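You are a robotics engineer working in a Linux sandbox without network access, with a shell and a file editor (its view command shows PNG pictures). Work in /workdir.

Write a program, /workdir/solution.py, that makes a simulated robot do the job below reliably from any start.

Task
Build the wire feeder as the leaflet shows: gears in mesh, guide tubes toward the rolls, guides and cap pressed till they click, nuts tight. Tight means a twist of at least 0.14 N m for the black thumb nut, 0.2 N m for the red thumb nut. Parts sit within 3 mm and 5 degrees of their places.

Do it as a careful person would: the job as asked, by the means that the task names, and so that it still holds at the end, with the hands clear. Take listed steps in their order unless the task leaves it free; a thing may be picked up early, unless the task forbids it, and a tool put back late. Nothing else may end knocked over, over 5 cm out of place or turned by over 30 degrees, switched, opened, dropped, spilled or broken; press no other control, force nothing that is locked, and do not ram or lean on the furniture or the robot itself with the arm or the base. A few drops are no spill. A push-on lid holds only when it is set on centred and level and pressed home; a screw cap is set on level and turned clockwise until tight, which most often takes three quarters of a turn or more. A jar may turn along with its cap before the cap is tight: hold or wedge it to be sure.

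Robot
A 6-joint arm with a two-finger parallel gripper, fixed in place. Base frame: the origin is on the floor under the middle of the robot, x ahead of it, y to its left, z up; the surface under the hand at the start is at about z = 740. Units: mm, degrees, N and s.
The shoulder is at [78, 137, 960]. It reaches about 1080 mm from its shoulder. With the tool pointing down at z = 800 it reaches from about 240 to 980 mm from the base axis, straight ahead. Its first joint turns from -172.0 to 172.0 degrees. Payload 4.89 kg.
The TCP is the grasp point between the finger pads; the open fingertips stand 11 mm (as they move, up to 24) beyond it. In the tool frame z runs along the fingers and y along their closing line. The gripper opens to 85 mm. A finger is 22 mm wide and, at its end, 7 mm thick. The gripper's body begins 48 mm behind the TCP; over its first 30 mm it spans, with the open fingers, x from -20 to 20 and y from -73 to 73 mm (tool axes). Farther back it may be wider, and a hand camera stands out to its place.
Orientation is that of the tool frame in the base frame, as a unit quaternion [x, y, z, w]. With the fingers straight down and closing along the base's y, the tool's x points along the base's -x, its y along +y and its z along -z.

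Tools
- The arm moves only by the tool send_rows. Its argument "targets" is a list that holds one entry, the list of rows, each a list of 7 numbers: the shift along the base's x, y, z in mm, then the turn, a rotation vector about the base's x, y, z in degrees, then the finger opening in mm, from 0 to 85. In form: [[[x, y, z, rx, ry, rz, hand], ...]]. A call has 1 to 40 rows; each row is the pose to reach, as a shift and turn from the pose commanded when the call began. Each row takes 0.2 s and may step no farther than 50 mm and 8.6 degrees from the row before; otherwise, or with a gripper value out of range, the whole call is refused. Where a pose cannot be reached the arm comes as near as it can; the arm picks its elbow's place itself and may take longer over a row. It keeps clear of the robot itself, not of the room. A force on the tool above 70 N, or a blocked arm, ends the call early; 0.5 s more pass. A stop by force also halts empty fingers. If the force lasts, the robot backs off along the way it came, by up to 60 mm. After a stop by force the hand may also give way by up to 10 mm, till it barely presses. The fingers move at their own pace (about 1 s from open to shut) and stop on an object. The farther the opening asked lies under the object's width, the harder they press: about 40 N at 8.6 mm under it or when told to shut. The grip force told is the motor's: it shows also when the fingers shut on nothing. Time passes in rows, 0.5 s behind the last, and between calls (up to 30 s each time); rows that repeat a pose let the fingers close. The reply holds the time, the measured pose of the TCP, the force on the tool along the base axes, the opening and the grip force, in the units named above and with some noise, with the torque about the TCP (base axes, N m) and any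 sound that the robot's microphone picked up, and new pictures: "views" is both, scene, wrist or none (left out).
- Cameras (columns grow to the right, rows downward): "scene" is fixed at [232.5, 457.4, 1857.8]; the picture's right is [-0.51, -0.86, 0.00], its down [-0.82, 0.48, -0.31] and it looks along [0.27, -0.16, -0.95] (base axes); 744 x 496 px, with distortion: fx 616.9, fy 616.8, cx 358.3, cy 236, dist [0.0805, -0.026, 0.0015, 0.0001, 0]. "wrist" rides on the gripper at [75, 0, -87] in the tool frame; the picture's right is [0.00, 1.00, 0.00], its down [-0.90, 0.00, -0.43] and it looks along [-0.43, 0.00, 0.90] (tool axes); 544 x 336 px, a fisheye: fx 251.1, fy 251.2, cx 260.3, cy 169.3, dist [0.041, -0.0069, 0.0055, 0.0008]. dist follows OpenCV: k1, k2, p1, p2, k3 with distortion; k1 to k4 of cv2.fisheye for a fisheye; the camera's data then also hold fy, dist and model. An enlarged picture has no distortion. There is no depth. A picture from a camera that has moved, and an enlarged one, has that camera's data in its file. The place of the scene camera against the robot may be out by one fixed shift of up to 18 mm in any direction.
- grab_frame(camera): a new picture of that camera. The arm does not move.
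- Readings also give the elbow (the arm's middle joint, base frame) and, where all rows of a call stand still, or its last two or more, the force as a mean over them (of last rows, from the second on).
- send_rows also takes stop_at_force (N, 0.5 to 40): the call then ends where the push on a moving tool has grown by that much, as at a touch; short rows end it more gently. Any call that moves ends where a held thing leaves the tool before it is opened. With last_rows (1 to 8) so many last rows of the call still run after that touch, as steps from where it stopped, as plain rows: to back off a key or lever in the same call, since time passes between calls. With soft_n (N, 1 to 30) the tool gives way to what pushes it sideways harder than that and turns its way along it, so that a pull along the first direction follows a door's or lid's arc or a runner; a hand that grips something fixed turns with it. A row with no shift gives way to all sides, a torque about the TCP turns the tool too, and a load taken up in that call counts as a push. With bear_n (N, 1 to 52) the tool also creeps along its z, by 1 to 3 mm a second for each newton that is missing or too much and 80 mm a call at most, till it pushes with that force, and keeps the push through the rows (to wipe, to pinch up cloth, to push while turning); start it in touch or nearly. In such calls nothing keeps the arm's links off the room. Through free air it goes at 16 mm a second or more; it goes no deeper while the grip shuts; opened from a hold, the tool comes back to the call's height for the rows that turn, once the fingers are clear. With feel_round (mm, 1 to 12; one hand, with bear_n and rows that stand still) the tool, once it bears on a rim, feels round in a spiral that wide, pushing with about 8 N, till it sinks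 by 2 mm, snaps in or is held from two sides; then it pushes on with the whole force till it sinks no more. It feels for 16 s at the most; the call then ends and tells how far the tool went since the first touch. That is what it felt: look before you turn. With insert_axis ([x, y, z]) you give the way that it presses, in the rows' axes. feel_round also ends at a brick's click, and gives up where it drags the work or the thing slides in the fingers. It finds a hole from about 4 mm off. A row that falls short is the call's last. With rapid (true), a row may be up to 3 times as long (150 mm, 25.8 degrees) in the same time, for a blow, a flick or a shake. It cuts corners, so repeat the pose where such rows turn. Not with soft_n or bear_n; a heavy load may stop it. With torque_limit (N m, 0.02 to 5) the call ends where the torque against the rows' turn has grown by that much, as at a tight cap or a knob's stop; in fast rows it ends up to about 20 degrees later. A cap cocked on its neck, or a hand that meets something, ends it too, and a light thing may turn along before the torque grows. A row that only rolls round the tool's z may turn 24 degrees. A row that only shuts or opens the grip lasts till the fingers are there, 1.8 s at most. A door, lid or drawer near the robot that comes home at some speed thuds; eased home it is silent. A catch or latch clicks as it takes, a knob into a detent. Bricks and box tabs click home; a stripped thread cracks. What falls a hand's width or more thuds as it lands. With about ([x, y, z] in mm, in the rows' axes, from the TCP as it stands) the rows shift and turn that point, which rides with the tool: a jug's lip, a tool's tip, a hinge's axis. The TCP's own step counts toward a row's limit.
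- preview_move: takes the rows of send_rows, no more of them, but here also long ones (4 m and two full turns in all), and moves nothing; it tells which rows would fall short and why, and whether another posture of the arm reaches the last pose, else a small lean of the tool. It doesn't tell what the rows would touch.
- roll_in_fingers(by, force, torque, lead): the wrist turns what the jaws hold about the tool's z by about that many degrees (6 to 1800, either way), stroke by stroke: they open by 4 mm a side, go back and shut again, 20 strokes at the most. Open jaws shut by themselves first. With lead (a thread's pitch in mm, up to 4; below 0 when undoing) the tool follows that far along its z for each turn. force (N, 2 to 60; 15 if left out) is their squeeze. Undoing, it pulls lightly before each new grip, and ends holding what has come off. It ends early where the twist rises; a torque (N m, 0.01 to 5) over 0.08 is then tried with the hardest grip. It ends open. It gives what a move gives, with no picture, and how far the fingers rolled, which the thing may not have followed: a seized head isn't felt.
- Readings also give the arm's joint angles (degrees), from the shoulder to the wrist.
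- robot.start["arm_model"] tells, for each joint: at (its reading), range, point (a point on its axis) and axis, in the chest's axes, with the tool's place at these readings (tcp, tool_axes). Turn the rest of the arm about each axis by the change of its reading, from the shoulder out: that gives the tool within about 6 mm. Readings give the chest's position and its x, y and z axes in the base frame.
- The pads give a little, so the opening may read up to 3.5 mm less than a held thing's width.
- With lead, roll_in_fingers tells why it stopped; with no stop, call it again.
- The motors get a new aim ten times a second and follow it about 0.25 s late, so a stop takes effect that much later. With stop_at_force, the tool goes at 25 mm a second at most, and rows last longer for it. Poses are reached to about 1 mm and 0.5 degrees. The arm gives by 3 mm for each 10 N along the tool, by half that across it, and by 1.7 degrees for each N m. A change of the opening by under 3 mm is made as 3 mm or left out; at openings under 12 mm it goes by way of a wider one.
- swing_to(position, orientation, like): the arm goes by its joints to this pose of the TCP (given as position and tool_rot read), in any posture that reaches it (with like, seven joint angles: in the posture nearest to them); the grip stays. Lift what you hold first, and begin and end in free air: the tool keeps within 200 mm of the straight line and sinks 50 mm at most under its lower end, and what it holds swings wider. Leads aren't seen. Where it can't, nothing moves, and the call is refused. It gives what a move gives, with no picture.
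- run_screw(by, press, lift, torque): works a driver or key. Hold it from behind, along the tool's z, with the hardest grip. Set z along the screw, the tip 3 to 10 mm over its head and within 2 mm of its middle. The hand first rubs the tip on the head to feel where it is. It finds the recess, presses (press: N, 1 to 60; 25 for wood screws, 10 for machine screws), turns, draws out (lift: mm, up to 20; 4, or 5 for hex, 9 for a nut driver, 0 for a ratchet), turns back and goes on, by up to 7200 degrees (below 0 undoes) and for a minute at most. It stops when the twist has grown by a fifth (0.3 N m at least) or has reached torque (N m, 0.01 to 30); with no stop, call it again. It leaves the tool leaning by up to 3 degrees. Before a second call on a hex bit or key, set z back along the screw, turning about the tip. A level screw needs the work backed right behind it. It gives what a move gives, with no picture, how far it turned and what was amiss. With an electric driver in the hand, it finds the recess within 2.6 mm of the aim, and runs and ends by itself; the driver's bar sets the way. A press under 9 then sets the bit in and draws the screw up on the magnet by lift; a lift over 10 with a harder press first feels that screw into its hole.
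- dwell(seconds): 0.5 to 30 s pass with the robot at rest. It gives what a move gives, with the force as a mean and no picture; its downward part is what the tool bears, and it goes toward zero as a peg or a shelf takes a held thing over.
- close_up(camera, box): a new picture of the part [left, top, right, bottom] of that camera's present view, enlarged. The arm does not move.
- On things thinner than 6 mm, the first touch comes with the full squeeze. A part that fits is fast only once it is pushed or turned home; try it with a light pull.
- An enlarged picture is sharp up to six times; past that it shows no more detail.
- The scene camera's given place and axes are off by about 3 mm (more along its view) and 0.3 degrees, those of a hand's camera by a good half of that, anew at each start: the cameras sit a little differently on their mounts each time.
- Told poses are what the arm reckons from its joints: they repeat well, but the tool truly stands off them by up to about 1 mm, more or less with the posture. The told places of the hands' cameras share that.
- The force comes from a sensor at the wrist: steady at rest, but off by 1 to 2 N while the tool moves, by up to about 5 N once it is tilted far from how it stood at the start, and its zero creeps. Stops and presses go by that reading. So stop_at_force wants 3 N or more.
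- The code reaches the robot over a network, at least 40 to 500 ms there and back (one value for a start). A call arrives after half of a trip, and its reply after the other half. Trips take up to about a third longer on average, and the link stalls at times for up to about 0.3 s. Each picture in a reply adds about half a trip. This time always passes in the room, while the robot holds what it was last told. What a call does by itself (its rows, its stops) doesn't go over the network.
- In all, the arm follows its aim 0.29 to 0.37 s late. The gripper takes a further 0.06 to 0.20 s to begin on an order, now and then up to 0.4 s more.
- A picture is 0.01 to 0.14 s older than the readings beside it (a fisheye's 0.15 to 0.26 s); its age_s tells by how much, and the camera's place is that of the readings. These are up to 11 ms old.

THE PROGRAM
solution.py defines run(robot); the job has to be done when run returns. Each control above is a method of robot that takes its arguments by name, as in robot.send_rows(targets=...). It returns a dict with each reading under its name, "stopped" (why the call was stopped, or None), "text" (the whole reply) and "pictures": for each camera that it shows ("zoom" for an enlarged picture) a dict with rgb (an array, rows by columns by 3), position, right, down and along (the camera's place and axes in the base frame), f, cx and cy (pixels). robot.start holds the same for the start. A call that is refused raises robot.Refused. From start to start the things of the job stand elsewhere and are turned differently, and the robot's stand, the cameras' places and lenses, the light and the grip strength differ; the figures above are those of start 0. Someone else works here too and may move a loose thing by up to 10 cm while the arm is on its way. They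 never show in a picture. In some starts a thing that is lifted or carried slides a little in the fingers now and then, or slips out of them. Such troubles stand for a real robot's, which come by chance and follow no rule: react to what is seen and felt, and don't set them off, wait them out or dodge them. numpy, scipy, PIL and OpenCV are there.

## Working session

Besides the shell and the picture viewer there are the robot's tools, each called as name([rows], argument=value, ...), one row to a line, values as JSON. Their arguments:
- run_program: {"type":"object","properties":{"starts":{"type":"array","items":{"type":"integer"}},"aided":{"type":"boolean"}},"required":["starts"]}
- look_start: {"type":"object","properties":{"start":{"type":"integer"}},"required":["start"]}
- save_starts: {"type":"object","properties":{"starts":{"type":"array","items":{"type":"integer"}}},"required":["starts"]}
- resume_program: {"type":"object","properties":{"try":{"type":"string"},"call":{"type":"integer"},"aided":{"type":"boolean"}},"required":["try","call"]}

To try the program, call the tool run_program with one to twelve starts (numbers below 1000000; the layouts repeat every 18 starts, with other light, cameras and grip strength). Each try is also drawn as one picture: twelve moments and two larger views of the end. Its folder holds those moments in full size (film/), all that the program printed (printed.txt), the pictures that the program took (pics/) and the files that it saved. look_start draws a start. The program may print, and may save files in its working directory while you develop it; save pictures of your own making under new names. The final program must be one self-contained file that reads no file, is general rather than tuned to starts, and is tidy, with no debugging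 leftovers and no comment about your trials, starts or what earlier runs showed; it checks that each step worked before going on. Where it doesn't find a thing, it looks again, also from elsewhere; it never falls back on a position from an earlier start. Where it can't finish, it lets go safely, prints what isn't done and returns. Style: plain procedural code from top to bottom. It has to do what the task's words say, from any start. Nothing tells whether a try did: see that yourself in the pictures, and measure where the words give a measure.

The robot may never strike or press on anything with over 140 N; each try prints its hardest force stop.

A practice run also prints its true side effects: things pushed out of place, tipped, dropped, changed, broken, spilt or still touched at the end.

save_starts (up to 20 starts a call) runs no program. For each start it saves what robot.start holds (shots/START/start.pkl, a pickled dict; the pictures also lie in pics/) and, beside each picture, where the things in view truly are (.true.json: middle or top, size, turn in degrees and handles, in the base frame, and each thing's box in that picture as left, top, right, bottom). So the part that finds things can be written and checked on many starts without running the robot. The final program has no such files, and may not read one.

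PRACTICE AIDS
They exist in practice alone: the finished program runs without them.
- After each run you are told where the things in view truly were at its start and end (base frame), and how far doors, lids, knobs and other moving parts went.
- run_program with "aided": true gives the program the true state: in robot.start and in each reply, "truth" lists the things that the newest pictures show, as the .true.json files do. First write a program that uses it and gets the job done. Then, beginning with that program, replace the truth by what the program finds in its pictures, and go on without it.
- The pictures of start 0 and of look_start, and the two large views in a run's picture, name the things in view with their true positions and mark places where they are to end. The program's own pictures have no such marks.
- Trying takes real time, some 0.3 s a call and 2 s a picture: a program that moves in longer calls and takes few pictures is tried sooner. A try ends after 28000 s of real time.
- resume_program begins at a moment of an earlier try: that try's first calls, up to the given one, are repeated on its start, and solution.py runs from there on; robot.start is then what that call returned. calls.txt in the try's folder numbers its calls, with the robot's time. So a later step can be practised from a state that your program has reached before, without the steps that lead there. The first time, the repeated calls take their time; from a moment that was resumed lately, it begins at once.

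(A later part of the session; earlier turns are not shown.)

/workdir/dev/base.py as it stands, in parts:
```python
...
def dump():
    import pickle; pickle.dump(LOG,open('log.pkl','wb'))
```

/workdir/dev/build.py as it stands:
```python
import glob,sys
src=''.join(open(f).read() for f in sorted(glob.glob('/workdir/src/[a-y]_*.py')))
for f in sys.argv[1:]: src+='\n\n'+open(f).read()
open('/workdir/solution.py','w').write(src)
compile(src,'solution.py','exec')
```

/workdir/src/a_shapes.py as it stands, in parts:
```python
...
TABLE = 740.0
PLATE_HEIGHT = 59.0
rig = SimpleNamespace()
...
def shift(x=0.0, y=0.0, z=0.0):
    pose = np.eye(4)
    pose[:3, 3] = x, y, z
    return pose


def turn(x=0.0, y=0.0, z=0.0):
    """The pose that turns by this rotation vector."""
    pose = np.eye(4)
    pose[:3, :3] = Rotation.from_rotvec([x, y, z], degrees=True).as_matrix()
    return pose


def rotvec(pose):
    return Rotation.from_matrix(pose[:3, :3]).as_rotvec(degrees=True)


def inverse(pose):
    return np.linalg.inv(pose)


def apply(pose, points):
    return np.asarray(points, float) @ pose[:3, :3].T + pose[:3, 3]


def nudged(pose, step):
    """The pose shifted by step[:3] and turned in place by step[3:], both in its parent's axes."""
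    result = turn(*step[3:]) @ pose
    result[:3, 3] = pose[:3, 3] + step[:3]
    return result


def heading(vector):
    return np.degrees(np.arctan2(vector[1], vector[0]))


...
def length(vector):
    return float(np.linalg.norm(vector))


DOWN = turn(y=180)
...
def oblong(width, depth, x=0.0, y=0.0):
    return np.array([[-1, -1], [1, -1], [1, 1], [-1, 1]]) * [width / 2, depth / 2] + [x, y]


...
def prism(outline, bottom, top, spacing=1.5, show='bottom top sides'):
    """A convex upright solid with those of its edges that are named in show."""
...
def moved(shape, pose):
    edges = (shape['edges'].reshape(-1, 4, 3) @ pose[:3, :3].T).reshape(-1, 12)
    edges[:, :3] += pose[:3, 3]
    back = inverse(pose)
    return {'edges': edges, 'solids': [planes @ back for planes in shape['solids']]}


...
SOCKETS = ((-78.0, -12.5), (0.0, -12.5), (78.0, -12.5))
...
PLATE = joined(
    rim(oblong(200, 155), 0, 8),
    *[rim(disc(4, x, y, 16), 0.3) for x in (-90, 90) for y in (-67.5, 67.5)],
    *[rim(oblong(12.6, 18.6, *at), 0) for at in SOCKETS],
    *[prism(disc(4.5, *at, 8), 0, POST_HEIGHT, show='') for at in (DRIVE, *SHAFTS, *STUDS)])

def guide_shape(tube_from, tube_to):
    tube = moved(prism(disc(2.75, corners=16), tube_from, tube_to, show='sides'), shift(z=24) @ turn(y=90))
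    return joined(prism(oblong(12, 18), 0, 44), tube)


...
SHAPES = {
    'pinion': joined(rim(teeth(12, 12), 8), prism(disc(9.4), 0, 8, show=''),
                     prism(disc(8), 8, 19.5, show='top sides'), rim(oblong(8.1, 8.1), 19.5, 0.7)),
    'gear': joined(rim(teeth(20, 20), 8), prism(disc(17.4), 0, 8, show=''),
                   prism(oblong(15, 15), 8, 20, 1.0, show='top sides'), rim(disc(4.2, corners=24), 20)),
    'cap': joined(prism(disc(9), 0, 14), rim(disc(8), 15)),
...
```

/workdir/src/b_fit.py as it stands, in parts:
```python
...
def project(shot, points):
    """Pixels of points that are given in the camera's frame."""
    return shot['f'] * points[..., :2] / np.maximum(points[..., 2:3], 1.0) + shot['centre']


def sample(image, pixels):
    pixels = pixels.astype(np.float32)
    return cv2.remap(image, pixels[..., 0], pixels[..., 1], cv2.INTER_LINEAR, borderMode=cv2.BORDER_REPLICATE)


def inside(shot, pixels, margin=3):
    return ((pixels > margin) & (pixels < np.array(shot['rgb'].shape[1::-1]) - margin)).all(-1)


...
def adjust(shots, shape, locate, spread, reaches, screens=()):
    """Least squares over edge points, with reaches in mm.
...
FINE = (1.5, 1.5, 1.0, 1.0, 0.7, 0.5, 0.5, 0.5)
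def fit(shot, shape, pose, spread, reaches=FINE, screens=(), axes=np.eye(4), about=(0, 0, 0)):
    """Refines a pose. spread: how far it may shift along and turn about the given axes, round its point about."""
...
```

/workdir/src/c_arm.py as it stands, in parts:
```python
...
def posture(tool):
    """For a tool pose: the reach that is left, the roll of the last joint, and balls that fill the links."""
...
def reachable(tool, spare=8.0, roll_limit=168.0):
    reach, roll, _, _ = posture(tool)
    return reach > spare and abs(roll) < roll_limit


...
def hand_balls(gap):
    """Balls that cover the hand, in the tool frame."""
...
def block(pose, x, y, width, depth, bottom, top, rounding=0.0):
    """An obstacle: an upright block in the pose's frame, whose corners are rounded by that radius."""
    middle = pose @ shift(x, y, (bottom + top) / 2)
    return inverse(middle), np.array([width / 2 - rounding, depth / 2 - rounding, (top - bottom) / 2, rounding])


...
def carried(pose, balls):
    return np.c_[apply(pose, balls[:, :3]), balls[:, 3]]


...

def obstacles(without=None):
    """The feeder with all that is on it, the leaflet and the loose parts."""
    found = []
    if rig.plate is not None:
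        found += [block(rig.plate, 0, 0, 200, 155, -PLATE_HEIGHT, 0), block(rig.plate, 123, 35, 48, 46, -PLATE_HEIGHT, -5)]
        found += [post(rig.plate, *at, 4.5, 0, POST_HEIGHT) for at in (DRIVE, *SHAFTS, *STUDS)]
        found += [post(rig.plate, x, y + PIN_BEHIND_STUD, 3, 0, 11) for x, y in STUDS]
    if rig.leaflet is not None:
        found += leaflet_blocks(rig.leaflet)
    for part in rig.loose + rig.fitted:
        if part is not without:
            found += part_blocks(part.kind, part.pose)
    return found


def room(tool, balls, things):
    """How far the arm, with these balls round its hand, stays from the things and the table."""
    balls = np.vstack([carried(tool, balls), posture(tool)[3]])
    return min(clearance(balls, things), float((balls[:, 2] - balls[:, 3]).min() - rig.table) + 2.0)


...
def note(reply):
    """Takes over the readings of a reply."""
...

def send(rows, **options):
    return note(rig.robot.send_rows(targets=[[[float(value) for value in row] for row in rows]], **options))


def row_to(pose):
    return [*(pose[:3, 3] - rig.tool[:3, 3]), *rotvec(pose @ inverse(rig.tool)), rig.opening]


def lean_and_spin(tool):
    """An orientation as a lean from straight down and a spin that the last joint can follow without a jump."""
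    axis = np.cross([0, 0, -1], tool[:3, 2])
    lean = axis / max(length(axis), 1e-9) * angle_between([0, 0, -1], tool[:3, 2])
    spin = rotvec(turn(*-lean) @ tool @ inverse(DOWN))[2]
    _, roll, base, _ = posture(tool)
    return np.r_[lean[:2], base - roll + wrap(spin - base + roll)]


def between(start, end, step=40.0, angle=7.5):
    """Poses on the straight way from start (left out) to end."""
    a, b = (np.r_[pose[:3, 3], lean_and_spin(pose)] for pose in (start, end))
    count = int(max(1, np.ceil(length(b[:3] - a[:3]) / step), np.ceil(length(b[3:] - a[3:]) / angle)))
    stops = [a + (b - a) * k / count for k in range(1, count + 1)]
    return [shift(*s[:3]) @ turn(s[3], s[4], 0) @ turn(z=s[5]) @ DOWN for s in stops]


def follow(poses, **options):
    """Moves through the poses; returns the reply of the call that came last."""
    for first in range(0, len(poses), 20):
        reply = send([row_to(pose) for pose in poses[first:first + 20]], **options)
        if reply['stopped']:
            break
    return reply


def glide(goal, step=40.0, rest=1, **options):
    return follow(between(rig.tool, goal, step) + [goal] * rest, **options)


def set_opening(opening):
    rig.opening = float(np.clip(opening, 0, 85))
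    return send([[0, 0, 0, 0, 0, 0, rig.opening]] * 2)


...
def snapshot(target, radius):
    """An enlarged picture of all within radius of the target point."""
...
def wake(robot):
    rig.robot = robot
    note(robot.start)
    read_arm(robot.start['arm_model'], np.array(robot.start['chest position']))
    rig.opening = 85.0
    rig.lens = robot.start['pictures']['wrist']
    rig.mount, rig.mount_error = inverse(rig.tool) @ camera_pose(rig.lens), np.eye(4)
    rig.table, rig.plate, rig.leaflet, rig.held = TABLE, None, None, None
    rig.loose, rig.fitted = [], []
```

View /workdir/pics/m.png

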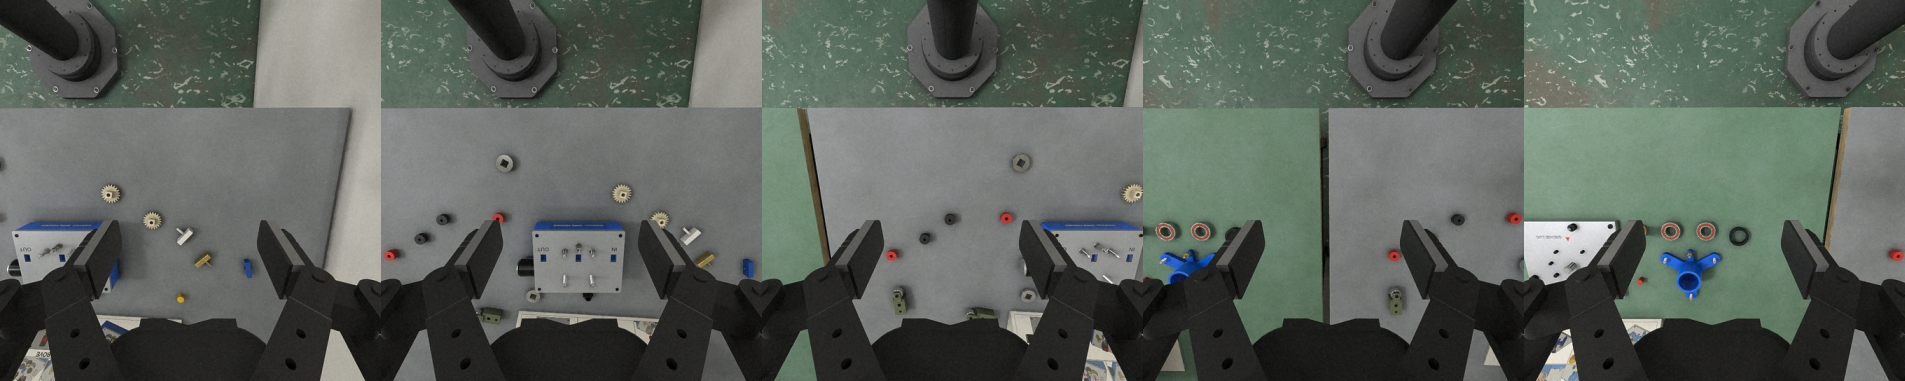

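```bash
cd /workdir; python3 - <<'E'
import sys; sys.path.insert(0,'dev')
from lib import *
for s in range(18):
    for f in ('scene','wrist'):
        for t in json.load(open(f'shots/{s}/pics/000_{f}.true.json'))['things']:
            if t['name']=='leaflet': print(s,t)
L=pickle.load(open('runs/007_start9/log.pkl','rb'))
for s in L:
    for t in s['truth'] or []:
        if t['name']=='leaflet': print(t)
def und(c,uv):
    K=np.array([[c['f'],0,c['cx']],[0,c['fy'],c['cy']],[0,0,1]]); p=cv2.undistortPoints(np.array(uv,float)[:,None],K,np.array(c['dist']))[:,0]
    return np.c_[p,np.ones(len(p))]@np.array([c['right'],c['down'],c['along']])
from scipy.optimize import least_squares
obs={1:[(225,44),(265,181),(449,137),(444,1)],9:[(44,125),(135,268),(357,185),(319,33)],16:[(442,-1),(382,136),(539,246),(635,102)],4:[(86,140),(171,250),(319,140),(262,21)],13:[(381,-8),(347,98),(446,208),(533,78)]}
for s,uv in obs.items():
    c=pickle.load(open(f'shots/{s}/start.pkl','rb'))['pictures']['scene']; d=und(c,uv); d/=np.linalg.norm(d,axis=1)[:,None]
    def res(x):
        P=apply(shift(x[0],x[1],741)@turn(z=x[2])@turn(x=x[3]),[[-x[4]/2,x[5],0],[-x[4]/2,0,0],[x[4]/2,0,0],[x[4]/2,x[5],0]])-c['position']
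        return (P/np.linalg.norm(P,axis=1)[:,None]-d)[(1 if s in(13,16) else 0):].ravel()*1000
    r=least_squares(res,[850,300,-90,60,400,300]); print(s,r.x,np.abs(r.fun).max())
    # table corners
for s,uv in {1:[(50,105),(68,484),(715,317),(571,6)],3:[(82,229),(523,418),(607,140),(204,0)],5:[(38,239),(232,0),(668,214)]}.items():
    c=pickle.load(open(f'shots/{s}/start.pkl','rb'))['pictures']['scene']; d=und(c,uv); print(s,(c['position']+d*((740-c['position'][2])/d[:,2])[:,None])[:,:2].round().tolist())
E
```

```text
1 [807.16 297.03 -89.16  57.71 423.3  294.62] 1.4628667787633942
9 [920.59 373.12 -94.13  60.64 420.56 302.79] 0.5499698692258137
16 [789.74 144.67 -79.12  60.14 424.54 300.15] 1.1102230246251565e-13
4 [931.6  -18.45 -86.03  59.68 420.35 304.7 ] 0.8376285924083238
13 [875.65 362.23 -92.43  60.89 430.48 301.43] 1.1102230246251565e-13
1 [[1105.0, 941.0], [299.0, 944.0], [300.0, -292.0], [1092.0, -310.0]]
3 [[395.0, 446.0], [389.0, -802.0], [1186.0, -797.0], [1167.0, 468.0]]
5 [[283.0, 814.0], [1082.0, 812.0], [1063.0, -429.0]]
```

```bash
cd /workdir; python3 - <<'E'
s=open('src/c_arm.py').read()
a=s.index('def send(rows'); b=s.index('def lean_and_spin')
s=s[:a]+'''def send(poses, **options):
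    """One call through the poses. rig.aim follows the commanded pose, which the rows count from."""
    rows = [[*(pose[:3, 3] - rig.aim[:3, 3]), *rotvec(pose @ inverse(rig.aim)), rig.opening] for pose in poses]
    reply = note(rig.robot.send_rows(targets=[[[float(value) for value in row] for row in rows]], **options))
    miss = rig.tool[:3, 3] - poses[-1][:3, 3]
    if reply['stopped'] or 'bear_n' in options or 'soft_n' in options or 'short' in reply['text']:
        rig.aim = rig.tool.copy()
    elif length(np.subtract(reply['contact_force'], rig.rest_force)) < 2.5 and length(rows[-1][:3]) > 1:
        rig.aim = shift(*(miss if length(miss) > 1.5 else 0.4 * miss)) @ poses[-1]
    else:
        rig.aim = poses[-1].copy()
    return reply


'''+s[b:]
s=s.replace("reply = send([row_to(pose) for pose in poses[first:first + 20]], **options)","reply = send(poses[first:first + 20], **options)")
s=s.replace("between(rig.tool, goal, step) + [goal] * rest","between(rig.aim, goal, step) + [goal] * rest")
s=s.replace("""    return send([[0, 0, 0, 0, 0, 0, rig.opening]] * 2)
""",'''    return send([rig.aim] * 2)


def drawn_in(pose, height):
    """The pose raised to the height, and drawn toward the shoulder as far as the reach requires."""
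    pose = shift(z=max(0, height - pose[2, 3])) @ pose
    inward = (rig.shoulder - pose[:3, 3]) * [1, 1, 0]
    for _ in range(20):
        if posture(pose)[0] > 10 or length(inward) < 500:
            break
        pose = shift(*(10 * inward / length(inward))) @ pose
    return pose


def moving_balls():
    """The hand and what it holds, in the tool frame."""
    balls = hand_balls(max(rig.gap, rig.opening))
    return balls if rig.held is None else np.vstack([balls, carried(rig.held.grip, part_balls(rig.held.kind))])


def route(start, goal):
    """The corners of a clear way from start to goal, or None."""
    balls, things = moving_balls(), obstacles()
    ends = [(pose[:3, 3], room(pose, balls, things)) for pose in (start, goal)]

    def clear(pose):
        needed = min([14.0] + [own - 1 + 0.15 * length(pose[:3, 3] - at) for at, own in ends])
        return reachable(pose, 3, 173) and room(pose, balls, things) > needed

    ways = [[goal]]
    for height in rig.table + np.array([60, 90, 130, 170, 220, 280, 350]):
        up, down = drawn_in(start, height), drawn_in(goal, height)
        ways.append([up, down, goal])
        for back in (80, 200):
            middle = between(up, down, step=20)
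            ways.append([up, drawn_in(shift(x=-back) @ middle[len(middle) // 2], height), down, goal])
            ways.append([up, shift(x=-back) @ up, shift(x=-back) @ down, down, goal])
    for way in sorted(ways, key=lambda way: sum(length((b - a)[:3, 3]) for a, b in zip([start] + way, way))):
        if all(clear(pose) for a, b in zip([start] + way, way) for pose in between(a, b, 12, 6)):
            return way
    return None


def travel(goal):
    """Goes to the pose by a clear way; tells whether it got there."""
    way = route(rig.aim, goal)
    if way is None:
        return False
    poses = [pose for a, b in zip([rig.aim] + way, way) for pose in between(a, b)]
    return not follow(poses + [goal] * 2)['stopped'] and length((rig.tool - goal)[:3, 3]) < 4
''')
s=s.replace("    rig.opening = 85.0\n","    rig.aim, rig.opening, rig.rest_force = rig.tool.copy(), 85.0, np.zeros(3)\n")
s=s.replace("def obstacles(without",'''def part_balls(kind):
    return np.c_[SHAPES[kind]['edges'][::6, :3], np.ones(len(SHAPES[kind]['edges'][::6]))]


def leaflet_blocks(pose):
    return [block(pose @ turn(x=LEAFLET_SLOPE), 0, 150, 426, 304, -30, 2), block(pose, 0, 120, 426, 150, 0, 80)]


def obstacles(without''')
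open('src/c_arm.py','w').write(s)
s=open('src/a_shapes.py').read()
s=s.replace("def guide_shape","""LEAFLET_SLOPE = 60.0
LEAFLET = moved(prism(oblong(420, 298, 0, 149), -1, 0, 10, show='top'), shift(z=1) @ turn(x=LEAFLET_SLOPE))


def guide_shape""")
open('src/a_shapes.py','w').write(s)
E
cat > src/d_look.py <<'E'


# ---------------------------------------------------------------- looking round

def viewpoints(target, distance, ahead=10.0):
    """Clear tool poses that show the target from that distance, seen that many degrees ahead; the best first."""
    bearing = heading(target - rig.shoulder)
    camera = rig.mount[:3, 3] + distance * np.array([-np.sin(np.radians(ahead)), 0, np.cos(np.radians(ahead))])
    balls, things, spin_now = moving_balls(), obstacles(), lean_and_spin(rig.aim)[2]
    options = [(lean + 0.1 * abs(bearing + spin - spin_now) + 0.05 * abs(spin), lean, spin)
               for lean in (0, 10, 20, 30, 40) for spin in range(-150, 151, 30)]
    for _, lean, spin in sorted(options):
        pose = shift(*target) @ turn(z=bearing) @ turn(y=-lean) @ turn(z=spin) @ DOWN @ shift(*-camera)
        if reachable(pose, 15) and room(pose, balls, things) > 15:
            yield pose


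def view(target, distance, radius, ahead=10.0, skip=0):
    """Moves the camera over the target and takes a picture; None where there is no way."""
    for number, pose in enumerate(viewpoints(np.array(target, float), distance, ahead)):
        if number >= skip and travel(pose):
            return snapshot(target, radius)
    return None


def plan_view(shot, origin, half_width, half_depth, scale=1.0):
    """The picture as seen from above on the plane of origin: colours, what is in view, and the points."""
    xs, ys = (np.arange(-half, half, 1 / scale) for half in (half_width, half_depth))
    points = apply(origin, np.stack([*np.meshgrid(xs, ys), np.zeros((len(ys), len(xs)))], -1))
    pixels = project(shot, apply(inverse(shot['camera']), points))
    return sample(shot['rgb'], pixels).astype(np.float32), inside(shot, pixels, 2), points


def blobs(mask, least, most):
    count, labels, stats, _ = cv2.connectedComponentsWithStats(mask.astype(np.uint8))
    return [labels == k for k in range(1, count) if least <= stats[k, cv2.CC_STAT_AREA] <= most]


def plate_in(shot, target):
    """The plate's pose, from its two outer blue sockets, or None."""
    image, seen, points = plan_view(shot, shift(*target), 300, 400)
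    blue = seen & (image[..., 2] > 1.5 * image[..., 0] + 8) & (image[..., 2] > 1.2 * image[..., 1])
    spots = [points[blob].mean(0) for blob in blobs(blue, 100, 450)]
    best, best_share = None, 0.6
    for a in spots:
        for b in spots:
            if abs(length(b - a) - 2 * SOCKETS[2][0]) < 8:
                pose = shift(*(a + b) / 2) @ turn(z=heading(b - a)) @ shift(y=-SOCKETS[1][1])
                pose, share = fit(shot, PLATE, pose, [5, 5, 10, 0, 0, 3], (4, 4, 3, 2, 1.5))
                if share > best_share:
                    best, best_share = pose, share
    return best


def find_feeder():
    for x, y in [(x, y) for x in (660, 500, 800) for y in (220, -120, 520, -450)]:
        target = np.array([x, y, TABLE + PLATE_HEIGHT])
        shot = view(target, 410, 230)
        rig.plate = None if shot is None else plate_in(shot, target)
        if rig.plate is not None:
            rig.table = rig.plate[2, 3] - PLATE_HEIGHT
            return True
    return False


def calibrate():
    """Finds how the hand camera truly sits, and the plate, from views of the plate from all sides."""
    middle = apply(rig.plate, [0, -10, 0])
    spin_now = heading(middle - rig.shoulder) - 10
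    views = [(-140, 0, 130), (-90, 0, 70), (-45, -22, 110), (0, 0, 70), (45, 22, 110), (90, 0, 70), (140, 0, 130)]
    shots = []
    for spin, lean, height in views:
        pose = shift(*middle) @ turn(z=spin_now + spin) @ turn(y=lean) @ shift(35, 0, height) @ DOWN
        if reachable(pose) and room(pose, moving_balls(), obstacles()) > 15 and travel(pose):
            shots.append(snapshot(middle, 100))
    if len(shots) < 4:
        return False
    rig.mount = nudged(rig.mount, np.r_[0, 0, 0, 0, 0, 0])

    def locate(shot, x):
        return shot['told'] @ nudged(np.eye(4), x[:6]), nudged(rig.plate, x[6:])

    spread = [2, 2, 2, 0.3, 0.3, 0.3, 5, 5, 3, 0.1, 0.1, 2]
    x, share = adjust(shots, PLATE, locate, spread, (6, 6, 5, 4, 3, 2, 2) + FINE)
    rig.mount_error, rig.plate = nudged(np.eye(4), x[:6]), nudged(rig.plate, x[6:])
    rig.table = rig.plate[2, 3] - PLATE_HEIGHT
    rig.debug = shots, x, share
    return share > 0.6
E
cat > dev/x_survey.py <<'E'
import pickle,time
def slim(s): return {k:v for k,v in s.items() if k!='tones'}
def run(robot):
    wake(robot)
    print(find_feeder(), rig.plate[:3,3].round(1), rotvec(rig.plate).round(1), rig.reply['t'])
    out=dict(plate0=rig.plate,survey=[],close=[])
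    out['leaf']=[slim(view(apply(rig.plate,[0,190,-30]),480,300,ahead=22))]
    rig.leaflet=rig.plate@shift(0,180,-59)
    for x in (-400,0,400):
        for y in ((-170,150) if x!=0 else (150,-170)):
            tgt=apply(rig.plate,[x,y,-50])
            s=view(tgt,400,230)
            if s is None: print('no view',x,y); continue
            s['target']=tgt; out['survey'].append(slim(s))
    print(calibrate(),rig.debug[1].round(2),round(rig.debug[2],2),len(rig.debug[0]),rig.plate[:3,3].round(1),rig.reply['t'])
    out['cal']=[slim(s) for s in rig.debug[0]]
    for s in rig.debug[0]:
        P,sh=fit(dict(s,camera=s['told']@rig.mount_error),PLATE,rig.plate,[1,1,1,0,0,.2]); print((P-rig.plate)[:3,3].round(2),end=' ')
    out['plate']=rig.plate; out['err']=rig.mount_error
    pickle.dump(out,open('log.pkl','wb'))
E
python3 dev/build.py dev/x_survey.py
```

```text
(no output)
```

run_program(starts=[9,3])

```text
start 9: the program ran to its end; ended at 47 s after 31 calls; force stops 0; side effects: none; picture: runs/009_start9/film.png
truly, at the start (base frame, mm): black pinion middle [853.0, 343.0, 750.0], turned 143.0 degrees; cream gear middle [643.0, 509.0, 750.0], turned -6.0 degrees; steel feed roll middle [507.0, 152.0, 746.0], turned -118.0 degrees; green pressure arm middle [864.0, -138.0, 753.0], turned -85.0 degrees; cream gear middle [577.0, 416.0, 750.0], turned 168.0 degrees; steel feed roll middle [853.0, 199.0, 746.0], turned -110.0 degrees; green pressure arm middle [913.0, 73.0, 753.0], turned -11.0 degrees; black thumb nut middle [639.0, -6.0, 748.0], turned 149.0 degrees; red thumb nut middle [636.0, 127.0, 748.0], turned -57.0 degrees; black thumb nut middle [689.0, -67.0, 748.0], turned 81.0 degrees; red thumb nut middle [733.0, -150.0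, 748.0], turned 151.0 degrees; white inlet guide middle [675.0, 579.0, 749.0], turned -133.0 degrees; blue centre guide middle [771.0, 746.0, 749.0], turned -78.0 degrees; brass outlet guide middle [754.0, 638.0, 749.0], turned -138.0 degrees; yellow shaft cap middle [861.0, 575.0, 747.0], turned -137.0 degrees; wire feeder body middle [725.0, 292.0, 783.0], turned -90.0 degrees
truly, at the end (base frame, mm): black pinion middle [853.0, 343.0, 750.0], turned 143.0 degrees; cream gear middle [643.0, 509.0, 750.0], turned -6.0 degrees; steel feed roll middle [507.0, 152.0, 746.0], turned -118.0 degrees; green pressure arm middle [864.0, -138.0, 753.0], turned -85.0 degrees; cream gear middle [577.0, 416.0, 750.0], turned 168.0 degrees; steel feed roll middle [853.0, 199.0, 746.0], turned -110.0 degrees; green pressure arm middle [913.0, 73.0, 753.0], turned -11.0 degrees; black thumb nut middle [639.0, -6.0, 748.0], turned 149.0 degrees; red thumb nut middle [636.0, 127.0, 748.0], turned -57.0 degrees; black thumb nut middle [689.0, -67.0, 748.0], turned 81.0 degrees; red thumb nut middle [733.0, -150.0, 748.0], turned 151.0 degrees; white inlet guide middle [675.0, 579.0, 749.0], turned -133.0 degrees; blue centre guide middle [771.0, 746.0, 749.0], turned -78.0 degrees; brass outlet guide middle [754.0, 638.0, 749.0], turned -138.0 degrees; yellow shaft cap middle [861.0, 575.0, 747.0], turned -137.0 degrees; wire feeder body middle [725.0, 292.0, 783.0], turned -90.0 degrees
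True [722.2 313.5 796.6] [  0.    0.  -89.9] 2.6
True [ 0.96  0.81 -1.19 -0.09 -0.24  0.13  1.81  0.78  1.17 -0.02 -0.03 -0.26] 0.96 7 [724.  314.2 797.8] 46.9
[-0.01  0.03 -0.09] [-0.04  0.12  0.09] [ 0.1  -0.06  0.08] [-0.17 -0.07 -0.04] [0.16 0.11 0.07] [-0.05  0.02 -0.18] [ 0.03 -0.13  0.14]

start 3: the program ran to its end; ended at 62 s after 33 calls; force stops 0; side effects: none; picture: runs/009_start3/film.png
truly, at the start (base frame, mm): black pinion middle [917.0, 149.0, 750.0], turned 148.0 degrees; cream gear middle [768.0, 10.0, 750.0], turned 37.0 degrees; steel feed roll middle [802.0, -654.0, 746.0], turned 13.0 degrees; green pressure arm middle [738.0, -399.0, 753.0], turned 31.0 degrees; cream gear middle [800.0, 130.0, 750.0], turned -81.0 degrees; steel feed roll middle [887.0, -383.0, 746.0], turned -10.0 degrees; green pressure arm middle [527.0, -315.0, 753.0], turned -173.0 degrees; black thumb nut middle [602.0, -326.0, 748.0], turned -24.0 degrees; red thumb nut middle [685.0, -512.0, 748.0], turned -69.0 degrees; black thumb nut middle [557.0, -610.0, 748.0], turned -23.0 degrees; red thumb nut middle [627.0, -428.0, 748.0], turned 157.0 degrees; white inlet guide middle [803.0, 212.0, 749.0], turned -173.0 degrees; blue centre guide middle [620.0, 224.0, 749.0], turned 171.0 degrees; brass outlet guide middle [691.0, 133.0, 749.0], turned 164.0 degrees; yellow shaft cap middle [778.0, 341.0, 747.0], turned -8.0 degrees; wire feeder body middle [725.0, -208.0, 783.0], turned -90.0 degrees
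truly, at the end (base frame, mm): black pinion middle [917.0, 149.0, 750.0], turned 148.0 degrees; cream gear middle [768.0, 10.0, 750.0], turned 37.0 degrees; steel feed roll middle [802.0, -654.0, 746.0], turned 13.0 degrees; green pressure arm middle [738.0, -399.0, 753.0], turned 31.0 degrees; cream gear middle [800.0, 130.0, 750.0], turned -81.0 degrees; steel feed roll middle [887.0, -383.0, 746.0], turned -10.0 degrees; green pressure arm middle [527.0, -315.0, 753.0], turned -173.0 degrees; black thumb nut middle [602.0, -326.0, 748.0], turned -24.0 degrees; red thumb nut middle [685.0, -512.0, 748.0], turned -69.0 degrees; black thumb nut middle [557.0, -610.0, 748.0], turned -23.0 degrees; red thumb nut middle [627.0, -428.0, 748.0], turned 157.0 degrees; white inlet guide middle [803.0, 212.0, 749.0], turned -173.0 degrees; blue centre guide middle [620.0, 224.0, 749.0], turned 171.0 degrees; brass outlet guide middle [691.0, 133.0, 749.0], turned 164.0 degrees; yellow shaft cap middle [778.0, 341.0, 747.0], turned -8.0 degrees; wire feeder body middle [725.0, -208.0, 783.0], turned -90.0 degrees
True [ 726.7 -188.6  793.4] [ -0.   -0.  -90.1] 7.5
True [ 1.53  0.82 -5.15  0.05 -0.01  0.23 -2.07  2.32  4.73 -0.09 -0.03 -0.24] 0.98 7 [ 724.7 -186.3  798.2] 61.6
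[ 0.09 -0.11  0.02] [-0.04  0.13 -0.04] [-0.06 -0.03  0.12] [-0.04 -0.11  0.08] [0.06 0.07 0.06] [-0.17  0.2  -0.22] [ 0.09  0.01 -0.1 ]
```

```bash
cd /workdir && ls && cat src/a_shapes.py src/b_fit.py
```

```text
dev
pics
runs
shots
solution.py
src
start0
"""Assembles the wire feeder in the leaflet's order.

Poses are 4x4 matrices in the base frame, in mm and degrees. Every part is found by fitting
a small edge model to pictures of the hand camera: on the table, in the fingers and in its seat.
"""
from types import SimpleNamespace

import cv2
import numpy as np
from scipy.spatial.transform import Rotation

TABLE = 740.0
PLATE_HEIGHT = 59.0

rig = SimpleNamespace()


# ---------------------------------------------------------------- poses

def shift(x=0.0, y=0.0, z=0.0):
    pose = np.eye(4)
    pose[:3, 3] = x, y, z
    return pose


def turn(x=0.0, y=0.0, z=0.0):
    """The pose that turns by this rotation vector."""
    pose = np.eye(4)
    pose[:3, :3] = Rotation.from_rotvec([x, y, z], degrees=True).as_matrix()
    return pose


def rotvec(pose):
    return Rotation.from_matrix(pose[:3, :3]).as_rotvec(degrees=True)


def inverse(pose):
    return np.linalg.inv(pose)


def apply(pose, points):
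    return np.asarray(points, float) @ pose[:3, :3].T + pose[:3, 3]


def nudged(pose, step):
    """The pose shifted by step[:3] and turned in place by step[3:], both in its parent's axes."""
    result = turn(*step[3:]) @ pose
    result[:3, 3] = pose[:3, 3] + step[:3]
    return result


def heading(vector):
    return np.degrees(np.arctan2(vector[1], vector[0]))


def wrap(angle, period=360.0):
    return (angle + period / 2) % period - period / 2


def angle_between(a, b):
    return np.degrees(np.arccos(np.clip(np.dot(a, b), -1, 1)))


def length(vector):
    return float(np.linalg.norm(vector))


DOWN = turn(y=180)


# ---------------------------------------------------------------- shapes

def disc(radius, x=0.0, y=0.0, corners=32):
    angles = np.linspace(0, 2 * np.pi, corners, endpoint=False)
    return np.c_[x + radius * np.cos(angles), y + radius * np.sin(angles)]


def oblong(width, depth, x=0.0, y=0.0):
    return np.array([[-1, -1], [1, -1], [1, 1], [-1, 1]]) * [width / 2, depth / 2] + [x, y]


def teeth(count, pitch_radius):
    tooth = np.array([[-2.6, -1.55, 0], [0, -1.3, 0], [2, -0.55, 0], [2, 0.55, 0], [0, 1.3, 0], [-2.6, 1.55, 0]])
    tooth[:, 0] += pitch_radius
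    return np.vstack([apply(turn(z=360 * k / count), tooth)[:, :2] for k in range(count)])


def edge_points(start, end, spacing, faces=np.zeros(6)):
    """Rows of point, direction and, for an edge that shows only in outline, its two faces' normals."""
    size = length(end - start)
    count = max(1, int(size / spacing))
    along = (np.arange(count) + 0.7) / (count + 0.4)
    return np.c_[start + along[:, None] * (end - start), np.tile(np.r_[(end - start) / size, faces], (count, 1))]


def rim(outline, z, spacing=1.5):
    """A closed flat edge that hides nothing."""
    corners = np.c_[outline, np.full(len(outline), z)]
    edges = [edge_points(a, b, spacing) for a, b in zip(corners, np.roll(corners, -1, 0))]
    return {'edges': np.vstack(edges), 'solids': []}


def prism(outline, bottom, top, spacing=1.5, show='bottom top sides'):
    """A convex upright solid with those of its edges that are named in show."""
    sides = np.roll(outline, -1, 0) - outline
    normals = np.c_[sides[:, 1], -sides[:, 0], np.zeros(len(sides))] / np.hypot(*sides.T)[:, None]
    planes = np.r_[np.c_[normals, -(normals[:, :2] * outline).sum(1)], [[0, 0, 1, -top], [0, 0, -1, bottom]]]
    edges = [np.zeros((0, 12))]
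    edges += [rim(outline, z, spacing)['edges'] for name, z in (('bottom', bottom), ('top', top)) if name in show]
    if 'sides' in show:
        for corner, before, after in zip(outline, np.roll(normals, 1, 0), normals):
            faces = np.r_[before, after] if before @ after > 0.5 else np.zeros(6)
            edges.append(edge_points(np.r_[corner, bottom], np.r_[corner, top], spacing, faces))
    return {'edges': np.vstack(edges), 'solids': [planes]}


def moved(shape, pose):
    edges = (shape['edges'].reshape(-1, 4, 3) @ pose[:3, :3].T).reshape(-1, 12)
    edges[:, :3] += pose[:3, 3]
    back = inverse(pose)
    return {'edges': edges, 'solids': [planes @ back for planes in shape['solids']]}


def joined(*shapes):
    return {'edges': np.vstack([shape['edges'] for shape in shapes]),
            'solids': [planes for shape in shapes for planes in shape['solids']]}


def visible_edges(shape, eye, screens=()):
    """The edge points that an eye sees past the shape's own solids and the screens."""
    edges = shape['edges']
    rays = eye - edges[:, :3]
    edges = edges[(rays * edges[:, 6:9]).sum(1) * (rays * edges[:, 9:12]).sum(1) <= 0]
    for margin, solids in ((-0.2, shape['solids']), (0.8, screens)):
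        for planes in solids:
            outside = edges[:, :3] @ planes[:, :3].T + planes[:, 3] - margin
            rate = (eye - edges[:, :3]) @ planes[:, :3].T + 1e-9
            crossing = -outside / rate
            enter = np.where(rate < 0, crossing, 0).max(1).clip(0)
            leave = np.where(rate > 0, crossing, 1).min(1)
            edges = edges[enter >= leave]
    return edges[:, :6]


# ---------------------------------------------------------------- the kit
# A part's origin is the middle of its foot (an arm's: the foot of its stud hole), with z up.
# The plate's origin is the middle of its top, with x toward OUT and y toward the studs.

DRIVE = (0.0, -43.9)
SHAFTS = ((-30.0, -31.1), (30.0, -31.1))
STUDS = ((-30.0, 33.45), (30.0, 33.45))
SOCKETS = ((-78.0, -12.5), (0.0, -12.5), (78.0, -12.5))
PIN_BEHIND_STUD = 20.0
POST_HEIGHT = 28.0

PLATE = joined(
    rim(oblong(200, 155), 0, 8),
    *[rim(disc(4, x, y, 16), 0.3) for x in (-90, 90) for y in (-67.5, 67.5)],
    *[rim(oblong(12.6, 18.6, *at), 0) for at in SOCKETS],
    *[prism(disc(4.5, *at, 8), 0, POST_HEIGHT, show='') for at in (DRIVE, *SHAFTS, *STUDS)])


LEAFLET_SLOPE = 60.0
LEAFLET = moved(prism(oblong(420, 298, 0, 149), -1, 0, 10, show='top'), shift(z=1) @ turn(x=LEAFLET_SLOPE))


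def guide_shape(tube_from, tube_to):
    tube = moved(prism(disc(2.75, corners=16), tube_from, tube_to, show='sides'), shift(z=24) @ turn(y=90))
    return joined(prism(oblong(12, 18), 0, 44), tube)


def nut_shape(bore):
    return joined(prism(disc(12.8), 4.5, 16), prism(disc(8.5), 0, 4.5, show='bottom'),
                  rim(disc(bore, corners=24), 16), rim(disc(bore, corners=24), 0))


SHAPES = {
    'pinion': joined(rim(teeth(12, 12), 8), prism(disc(9.4), 0, 8, show=''),
                     prism(disc(8), 8, 19.5, show='top sides'), rim(oblong(8.1, 8.1), 19.5, 0.7)),
    'gear': joined(rim(teeth(20, 20), 8), prism(disc(17.4), 0, 8, show=''),
                   prism(oblong(15, 15), 8, 20, 1.0, show='top sides'), rim(disc(4.2, corners=24), 20)),
    'cap': joined(prism(disc(9), 0, 14), rim(disc(8), 15)),
    'inlet guide': guide_shape(6, 27),
    'centre guide': guide_shape(-10, 10),
    'outlet guide': guide_shape(6, 27),
    'roll': joined(prism(disc(18.5, corners=48), 0, 12), rim(oblong(15.8, 15.8), 12, 1.2)),
    'black nut': nut_shape(3.2),
    'red nut': nut_shape(4.3),
    'arm': joined(prism(oblong(30, 47.6, 0, 5.7), 0, 21.5), prism(oblong(18, 26.6, 0, -26.8), 21.5, 25.5, show='top'),
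                  prism(disc(13, 0, -33), 10.7, 20.7, show='bottom sides'), rim(disc(4.4, corners=24), 21.5),
                  rim(disc(3.4, 0, PIN_BEHIND_STUD, 20), 21.5), rim(disc(4.3, 0, -33, 16), 26.2)),
}


# ---------------------------------------------------------------- fitting shapes to pictures

def project(shot, points):
    """Pixels of points that are given in the camera's frame."""
    return shot['f'] * points[..., :2] / np.maximum(points[..., 2:3], 1.0) + shot['centre']


def sample(image, pixels):
    pixels = pixels.astype(np.float32)
    return cv2.remap(image, pixels[..., 0], pixels[..., 1], cv2.INTER_LINEAR, borderMode=cv2.BORDER_REPLICATE)


def inside(shot, pixels, margin=3):
    return ((pixels > margin) & (pixels < np.array(shot['rgb'].shape[1::-1]) - margin)).all(-1)


def tones(rgb):
    """The picture on a scale on which dark and bright edges compare, whatever the exposure."""
    image = np.sqrt(rgb.astype(np.float32) + 4)
    return cv2.GaussianBlur(image / np.median(image), (0, 0), 0.9)


def edges_in_view(shot, shape, pose, screens=()):
    """Visible edge points in the shape's frame, with their pixels and their unit normals in the picture."""
    to_camera = inverse(shot['camera']) @ pose
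    solids = [planes @ pose for planes in (*shot['screens'], *screens)]
    edges = visible_edges(shape, inverse(to_camera)[:3, 3], solids)
    pixels = project(shot, apply(to_camera, edges[:, :3]))
    along = project(shot, apply(to_camera, edges[:, :3] + edges[:, 3:])) - pixels
    size = np.hypot(*along.T) + 1e-9
    keep = inside(shot, pixels) & (size > 0.3 * shot['f'] / max(length(to_camera[:3, 3]), 1))
    return edges[keep, :3], pixels[keep], (along[:, ::-1] * [1, -1] / size[:, None])[keep]


def nearest_edges(shot, pixels, normals, reach):
    """For each pixel: how far along its normal, within reach, the picture has an edge, and how clear it is."""
    steps = np.arange(-np.ceil(reach) - 1.5, np.ceil(reach) + 2, 0.5)
    line = pixels[:, None] + steps[:, None] * normals[:, None]
    profile = sum(sample(shot['tones'], line + k * (normals[:, ::-1] * [1, -1])[:, None]) for k in (-2, 0, 2)) / 3
    slope = np.linalg.norm(profile[:, 2:] - profile[:, :-2], axis=2)
    steps = steps[2:-2]
    before, middle, after = slope[:, :-2], slope[:, 1:-1], slope[:, 2:]
    peaks = np.sqrt(middle) * (middle >= before) * (middle >= after) * np.exp(-0.5 * (steps / reach) ** 2)
    best = np.arange(len(pixels)), peaks.argmax(1)
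    bend = np.minimum(before[best] - 2 * middle[best] + after[best], -1e-9)
    offsets = steps[best[1]] + 0.25 * np.clip((before[best] - after[best]) / bend, -2, 2)
    return offsets, np.clip((middle[best] - 0.008) / 0.03, 0, 1) * (peaks[best] > 0)


def adjust(shots, shape, locate, spread, reaches, screens=()):
    """Least squares over edge points, with reaches in mm.

    locate(shot, x) gives the camera's and the shape's pose; spread is the prior of each entry of x (0: fixed).
    Returns x and the share of the edge points that lie on an edge of the picture.
    """
    spread = np.array(spread, float)
    free = np.flatnonzero(spread)
    x = np.zeros(len(spread))
    share = 0.0
    for reach in reaches:
        matrix, vector = np.diag(spread[free] ** -2), -x[free] / spread[free] ** 2
        support = []
        for shot in shots:
            camera, pose = locate(shot, x)
            points, pixels, normals = edges_in_view({**shot, 'camera': camera}, shape, pose, screens)
            if len(points) < 8:
                continue
            scale = shot['f'] / np.median(apply(inverse(camera) @ pose, points)[:, 2])
            window = max(reach * scale, 1.5)
            offsets, clear = nearest_edges(shot, pixels, normals, window)
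            slopes = []
            for k in free:
                camera, pose = locate(shot, x + 0.01 * np.eye(len(x))[k])
                slopes.append(((project(shot, apply(inverse(camera) @ pose, points)) - pixels) * normals).sum(1) * 100)
            slopes = np.array(slopes).T
            weights = clear / (1 + (offsets / (0.4 * window)) ** 2) / (0.4 * scale) ** 2
            matrix += slopes.T @ (slopes * weights[:, None])
            vector += slopes.T @ (offsets * weights)
            support.append(clear * (np.abs(offsets) < max(0.35 * scale, 1.0)))
        if not support:
            return x, 0.0
        x[free] += np.linalg.solve(matrix, vector)
        share = float(np.concatenate(support).mean())
    return x, share


FINE = (1.5, 1.5, 1.0, 1.0, 0.7, 0.5, 0.5, 0.5)


def fit(shot, shape, pose, spread, reaches=FINE, screens=(), axes=np.eye(4), about=(0, 0, 0)):
    """Refines a pose. spread: how far it may shift along and turn about the given axes, round its point about."""
    pivot = axes.copy()
    pivot[:3, 3] = apply(pose, about)
    rest = inverse(pivot) @ pose

    def locate(shot, x):
        return shot['camera'], pivot @ nudged(np.eye(4), x) @ rest

    x, share = adjust([shot], shape, locate, spread, reaches, screens)
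    return locate(shot, x)[1], share


def edge_maps(shot, cell):
    """How clearly the picture, shrunk to cells of that many pixels, has an edge in each of twelve directions."""
    image = cv2.resize(shot['tones'], None, fx=1 / cell, fy=1 / cell, interpolation=cv2.INTER_AREA)
    dx, dy = cv2.Scharr(image, -1, 1, 0) / 16, cv2.Scharr(image, -1, 0, 1) / 16
    maps = []
    for angle in np.arange(12) * np.pi / 12:
        across = np.linalg.norm(dx * np.cos(angle) + dy * np.sin(angle), axis=2)
        along = np.linalg.norm(dy * np.cos(angle) - dx * np.sin(angle), axis=2)
        clear = np.maximum(across - 1.5 * along, 0).astype(np.float32)
        maps.append(np.pad(cv2.GaussianBlur(clear / (clear + 0.06), (0, 0), 0.7), 1))
    return np.array(maps)


def search(shot, shape, poses, offsets, step, screens=()):
    """The best of the poses, each tried at all the offsets (about step mm apart), with its score."""
    to_camera = inverse(shot['camera'])
    cell = max(1.0, 0.6 * step * shot['f'] / apply(to_camera, poses[0][:3, 3])[2])
    maps = edge_maps(shot, cell)
    moves = (offsets @ to_camera[:3, :3].T).astype(np.float32)
    best, best_score = poses[0], 0.0
    for pose in poses:
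        points, _, normals = edges_in_view(shot, shape, pose, screens)
        if len(points) < 12:
            continue
        cells = (project(shot, apply(to_camera @ pose, points).astype(np.float32)[:, None] + moves) + 0.5) / cell + 1
        cells = np.clip(cells, 0, np.array(maps.shape[:0:-1]) - 1).astype(int)
        direction = np.round(np.arctan2(normals[:, 1], normals[:, 0]) * 12 / np.pi).astype(int) % 12
        scores = maps[direction[:, None], cells[..., 1], cells[..., 0]].sum(0) / (len(points) + 10)
        if scores.max() > best_score:
            best, best_score = shift(*offsets[scores.argmax()]) @ pose, float(scores.max())
    return best, best_score


def grid(span, step, first=(1, 0, 0), second=(0, 1, 0)):
    """Offsets in the plane of two directions, up to span from the middle."""
    marks = np.arange(-span, span + step / 2, step)
    pairs = np.array([(a, b) for a in marks for b in marks if np.hypot(a, b) <= span + step / 2])
    return pairs @ np.array([first, second], float)


def spun(pose, angles, about=(0, 0, 0)):
    """The pose turned by each of the angles round the upright through its point about."""
    pivot = shift(*apply(pose, about))
    return [pivot @ turn(z=angle) @ inverse(pivot) @ pose for angle in angles]
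```

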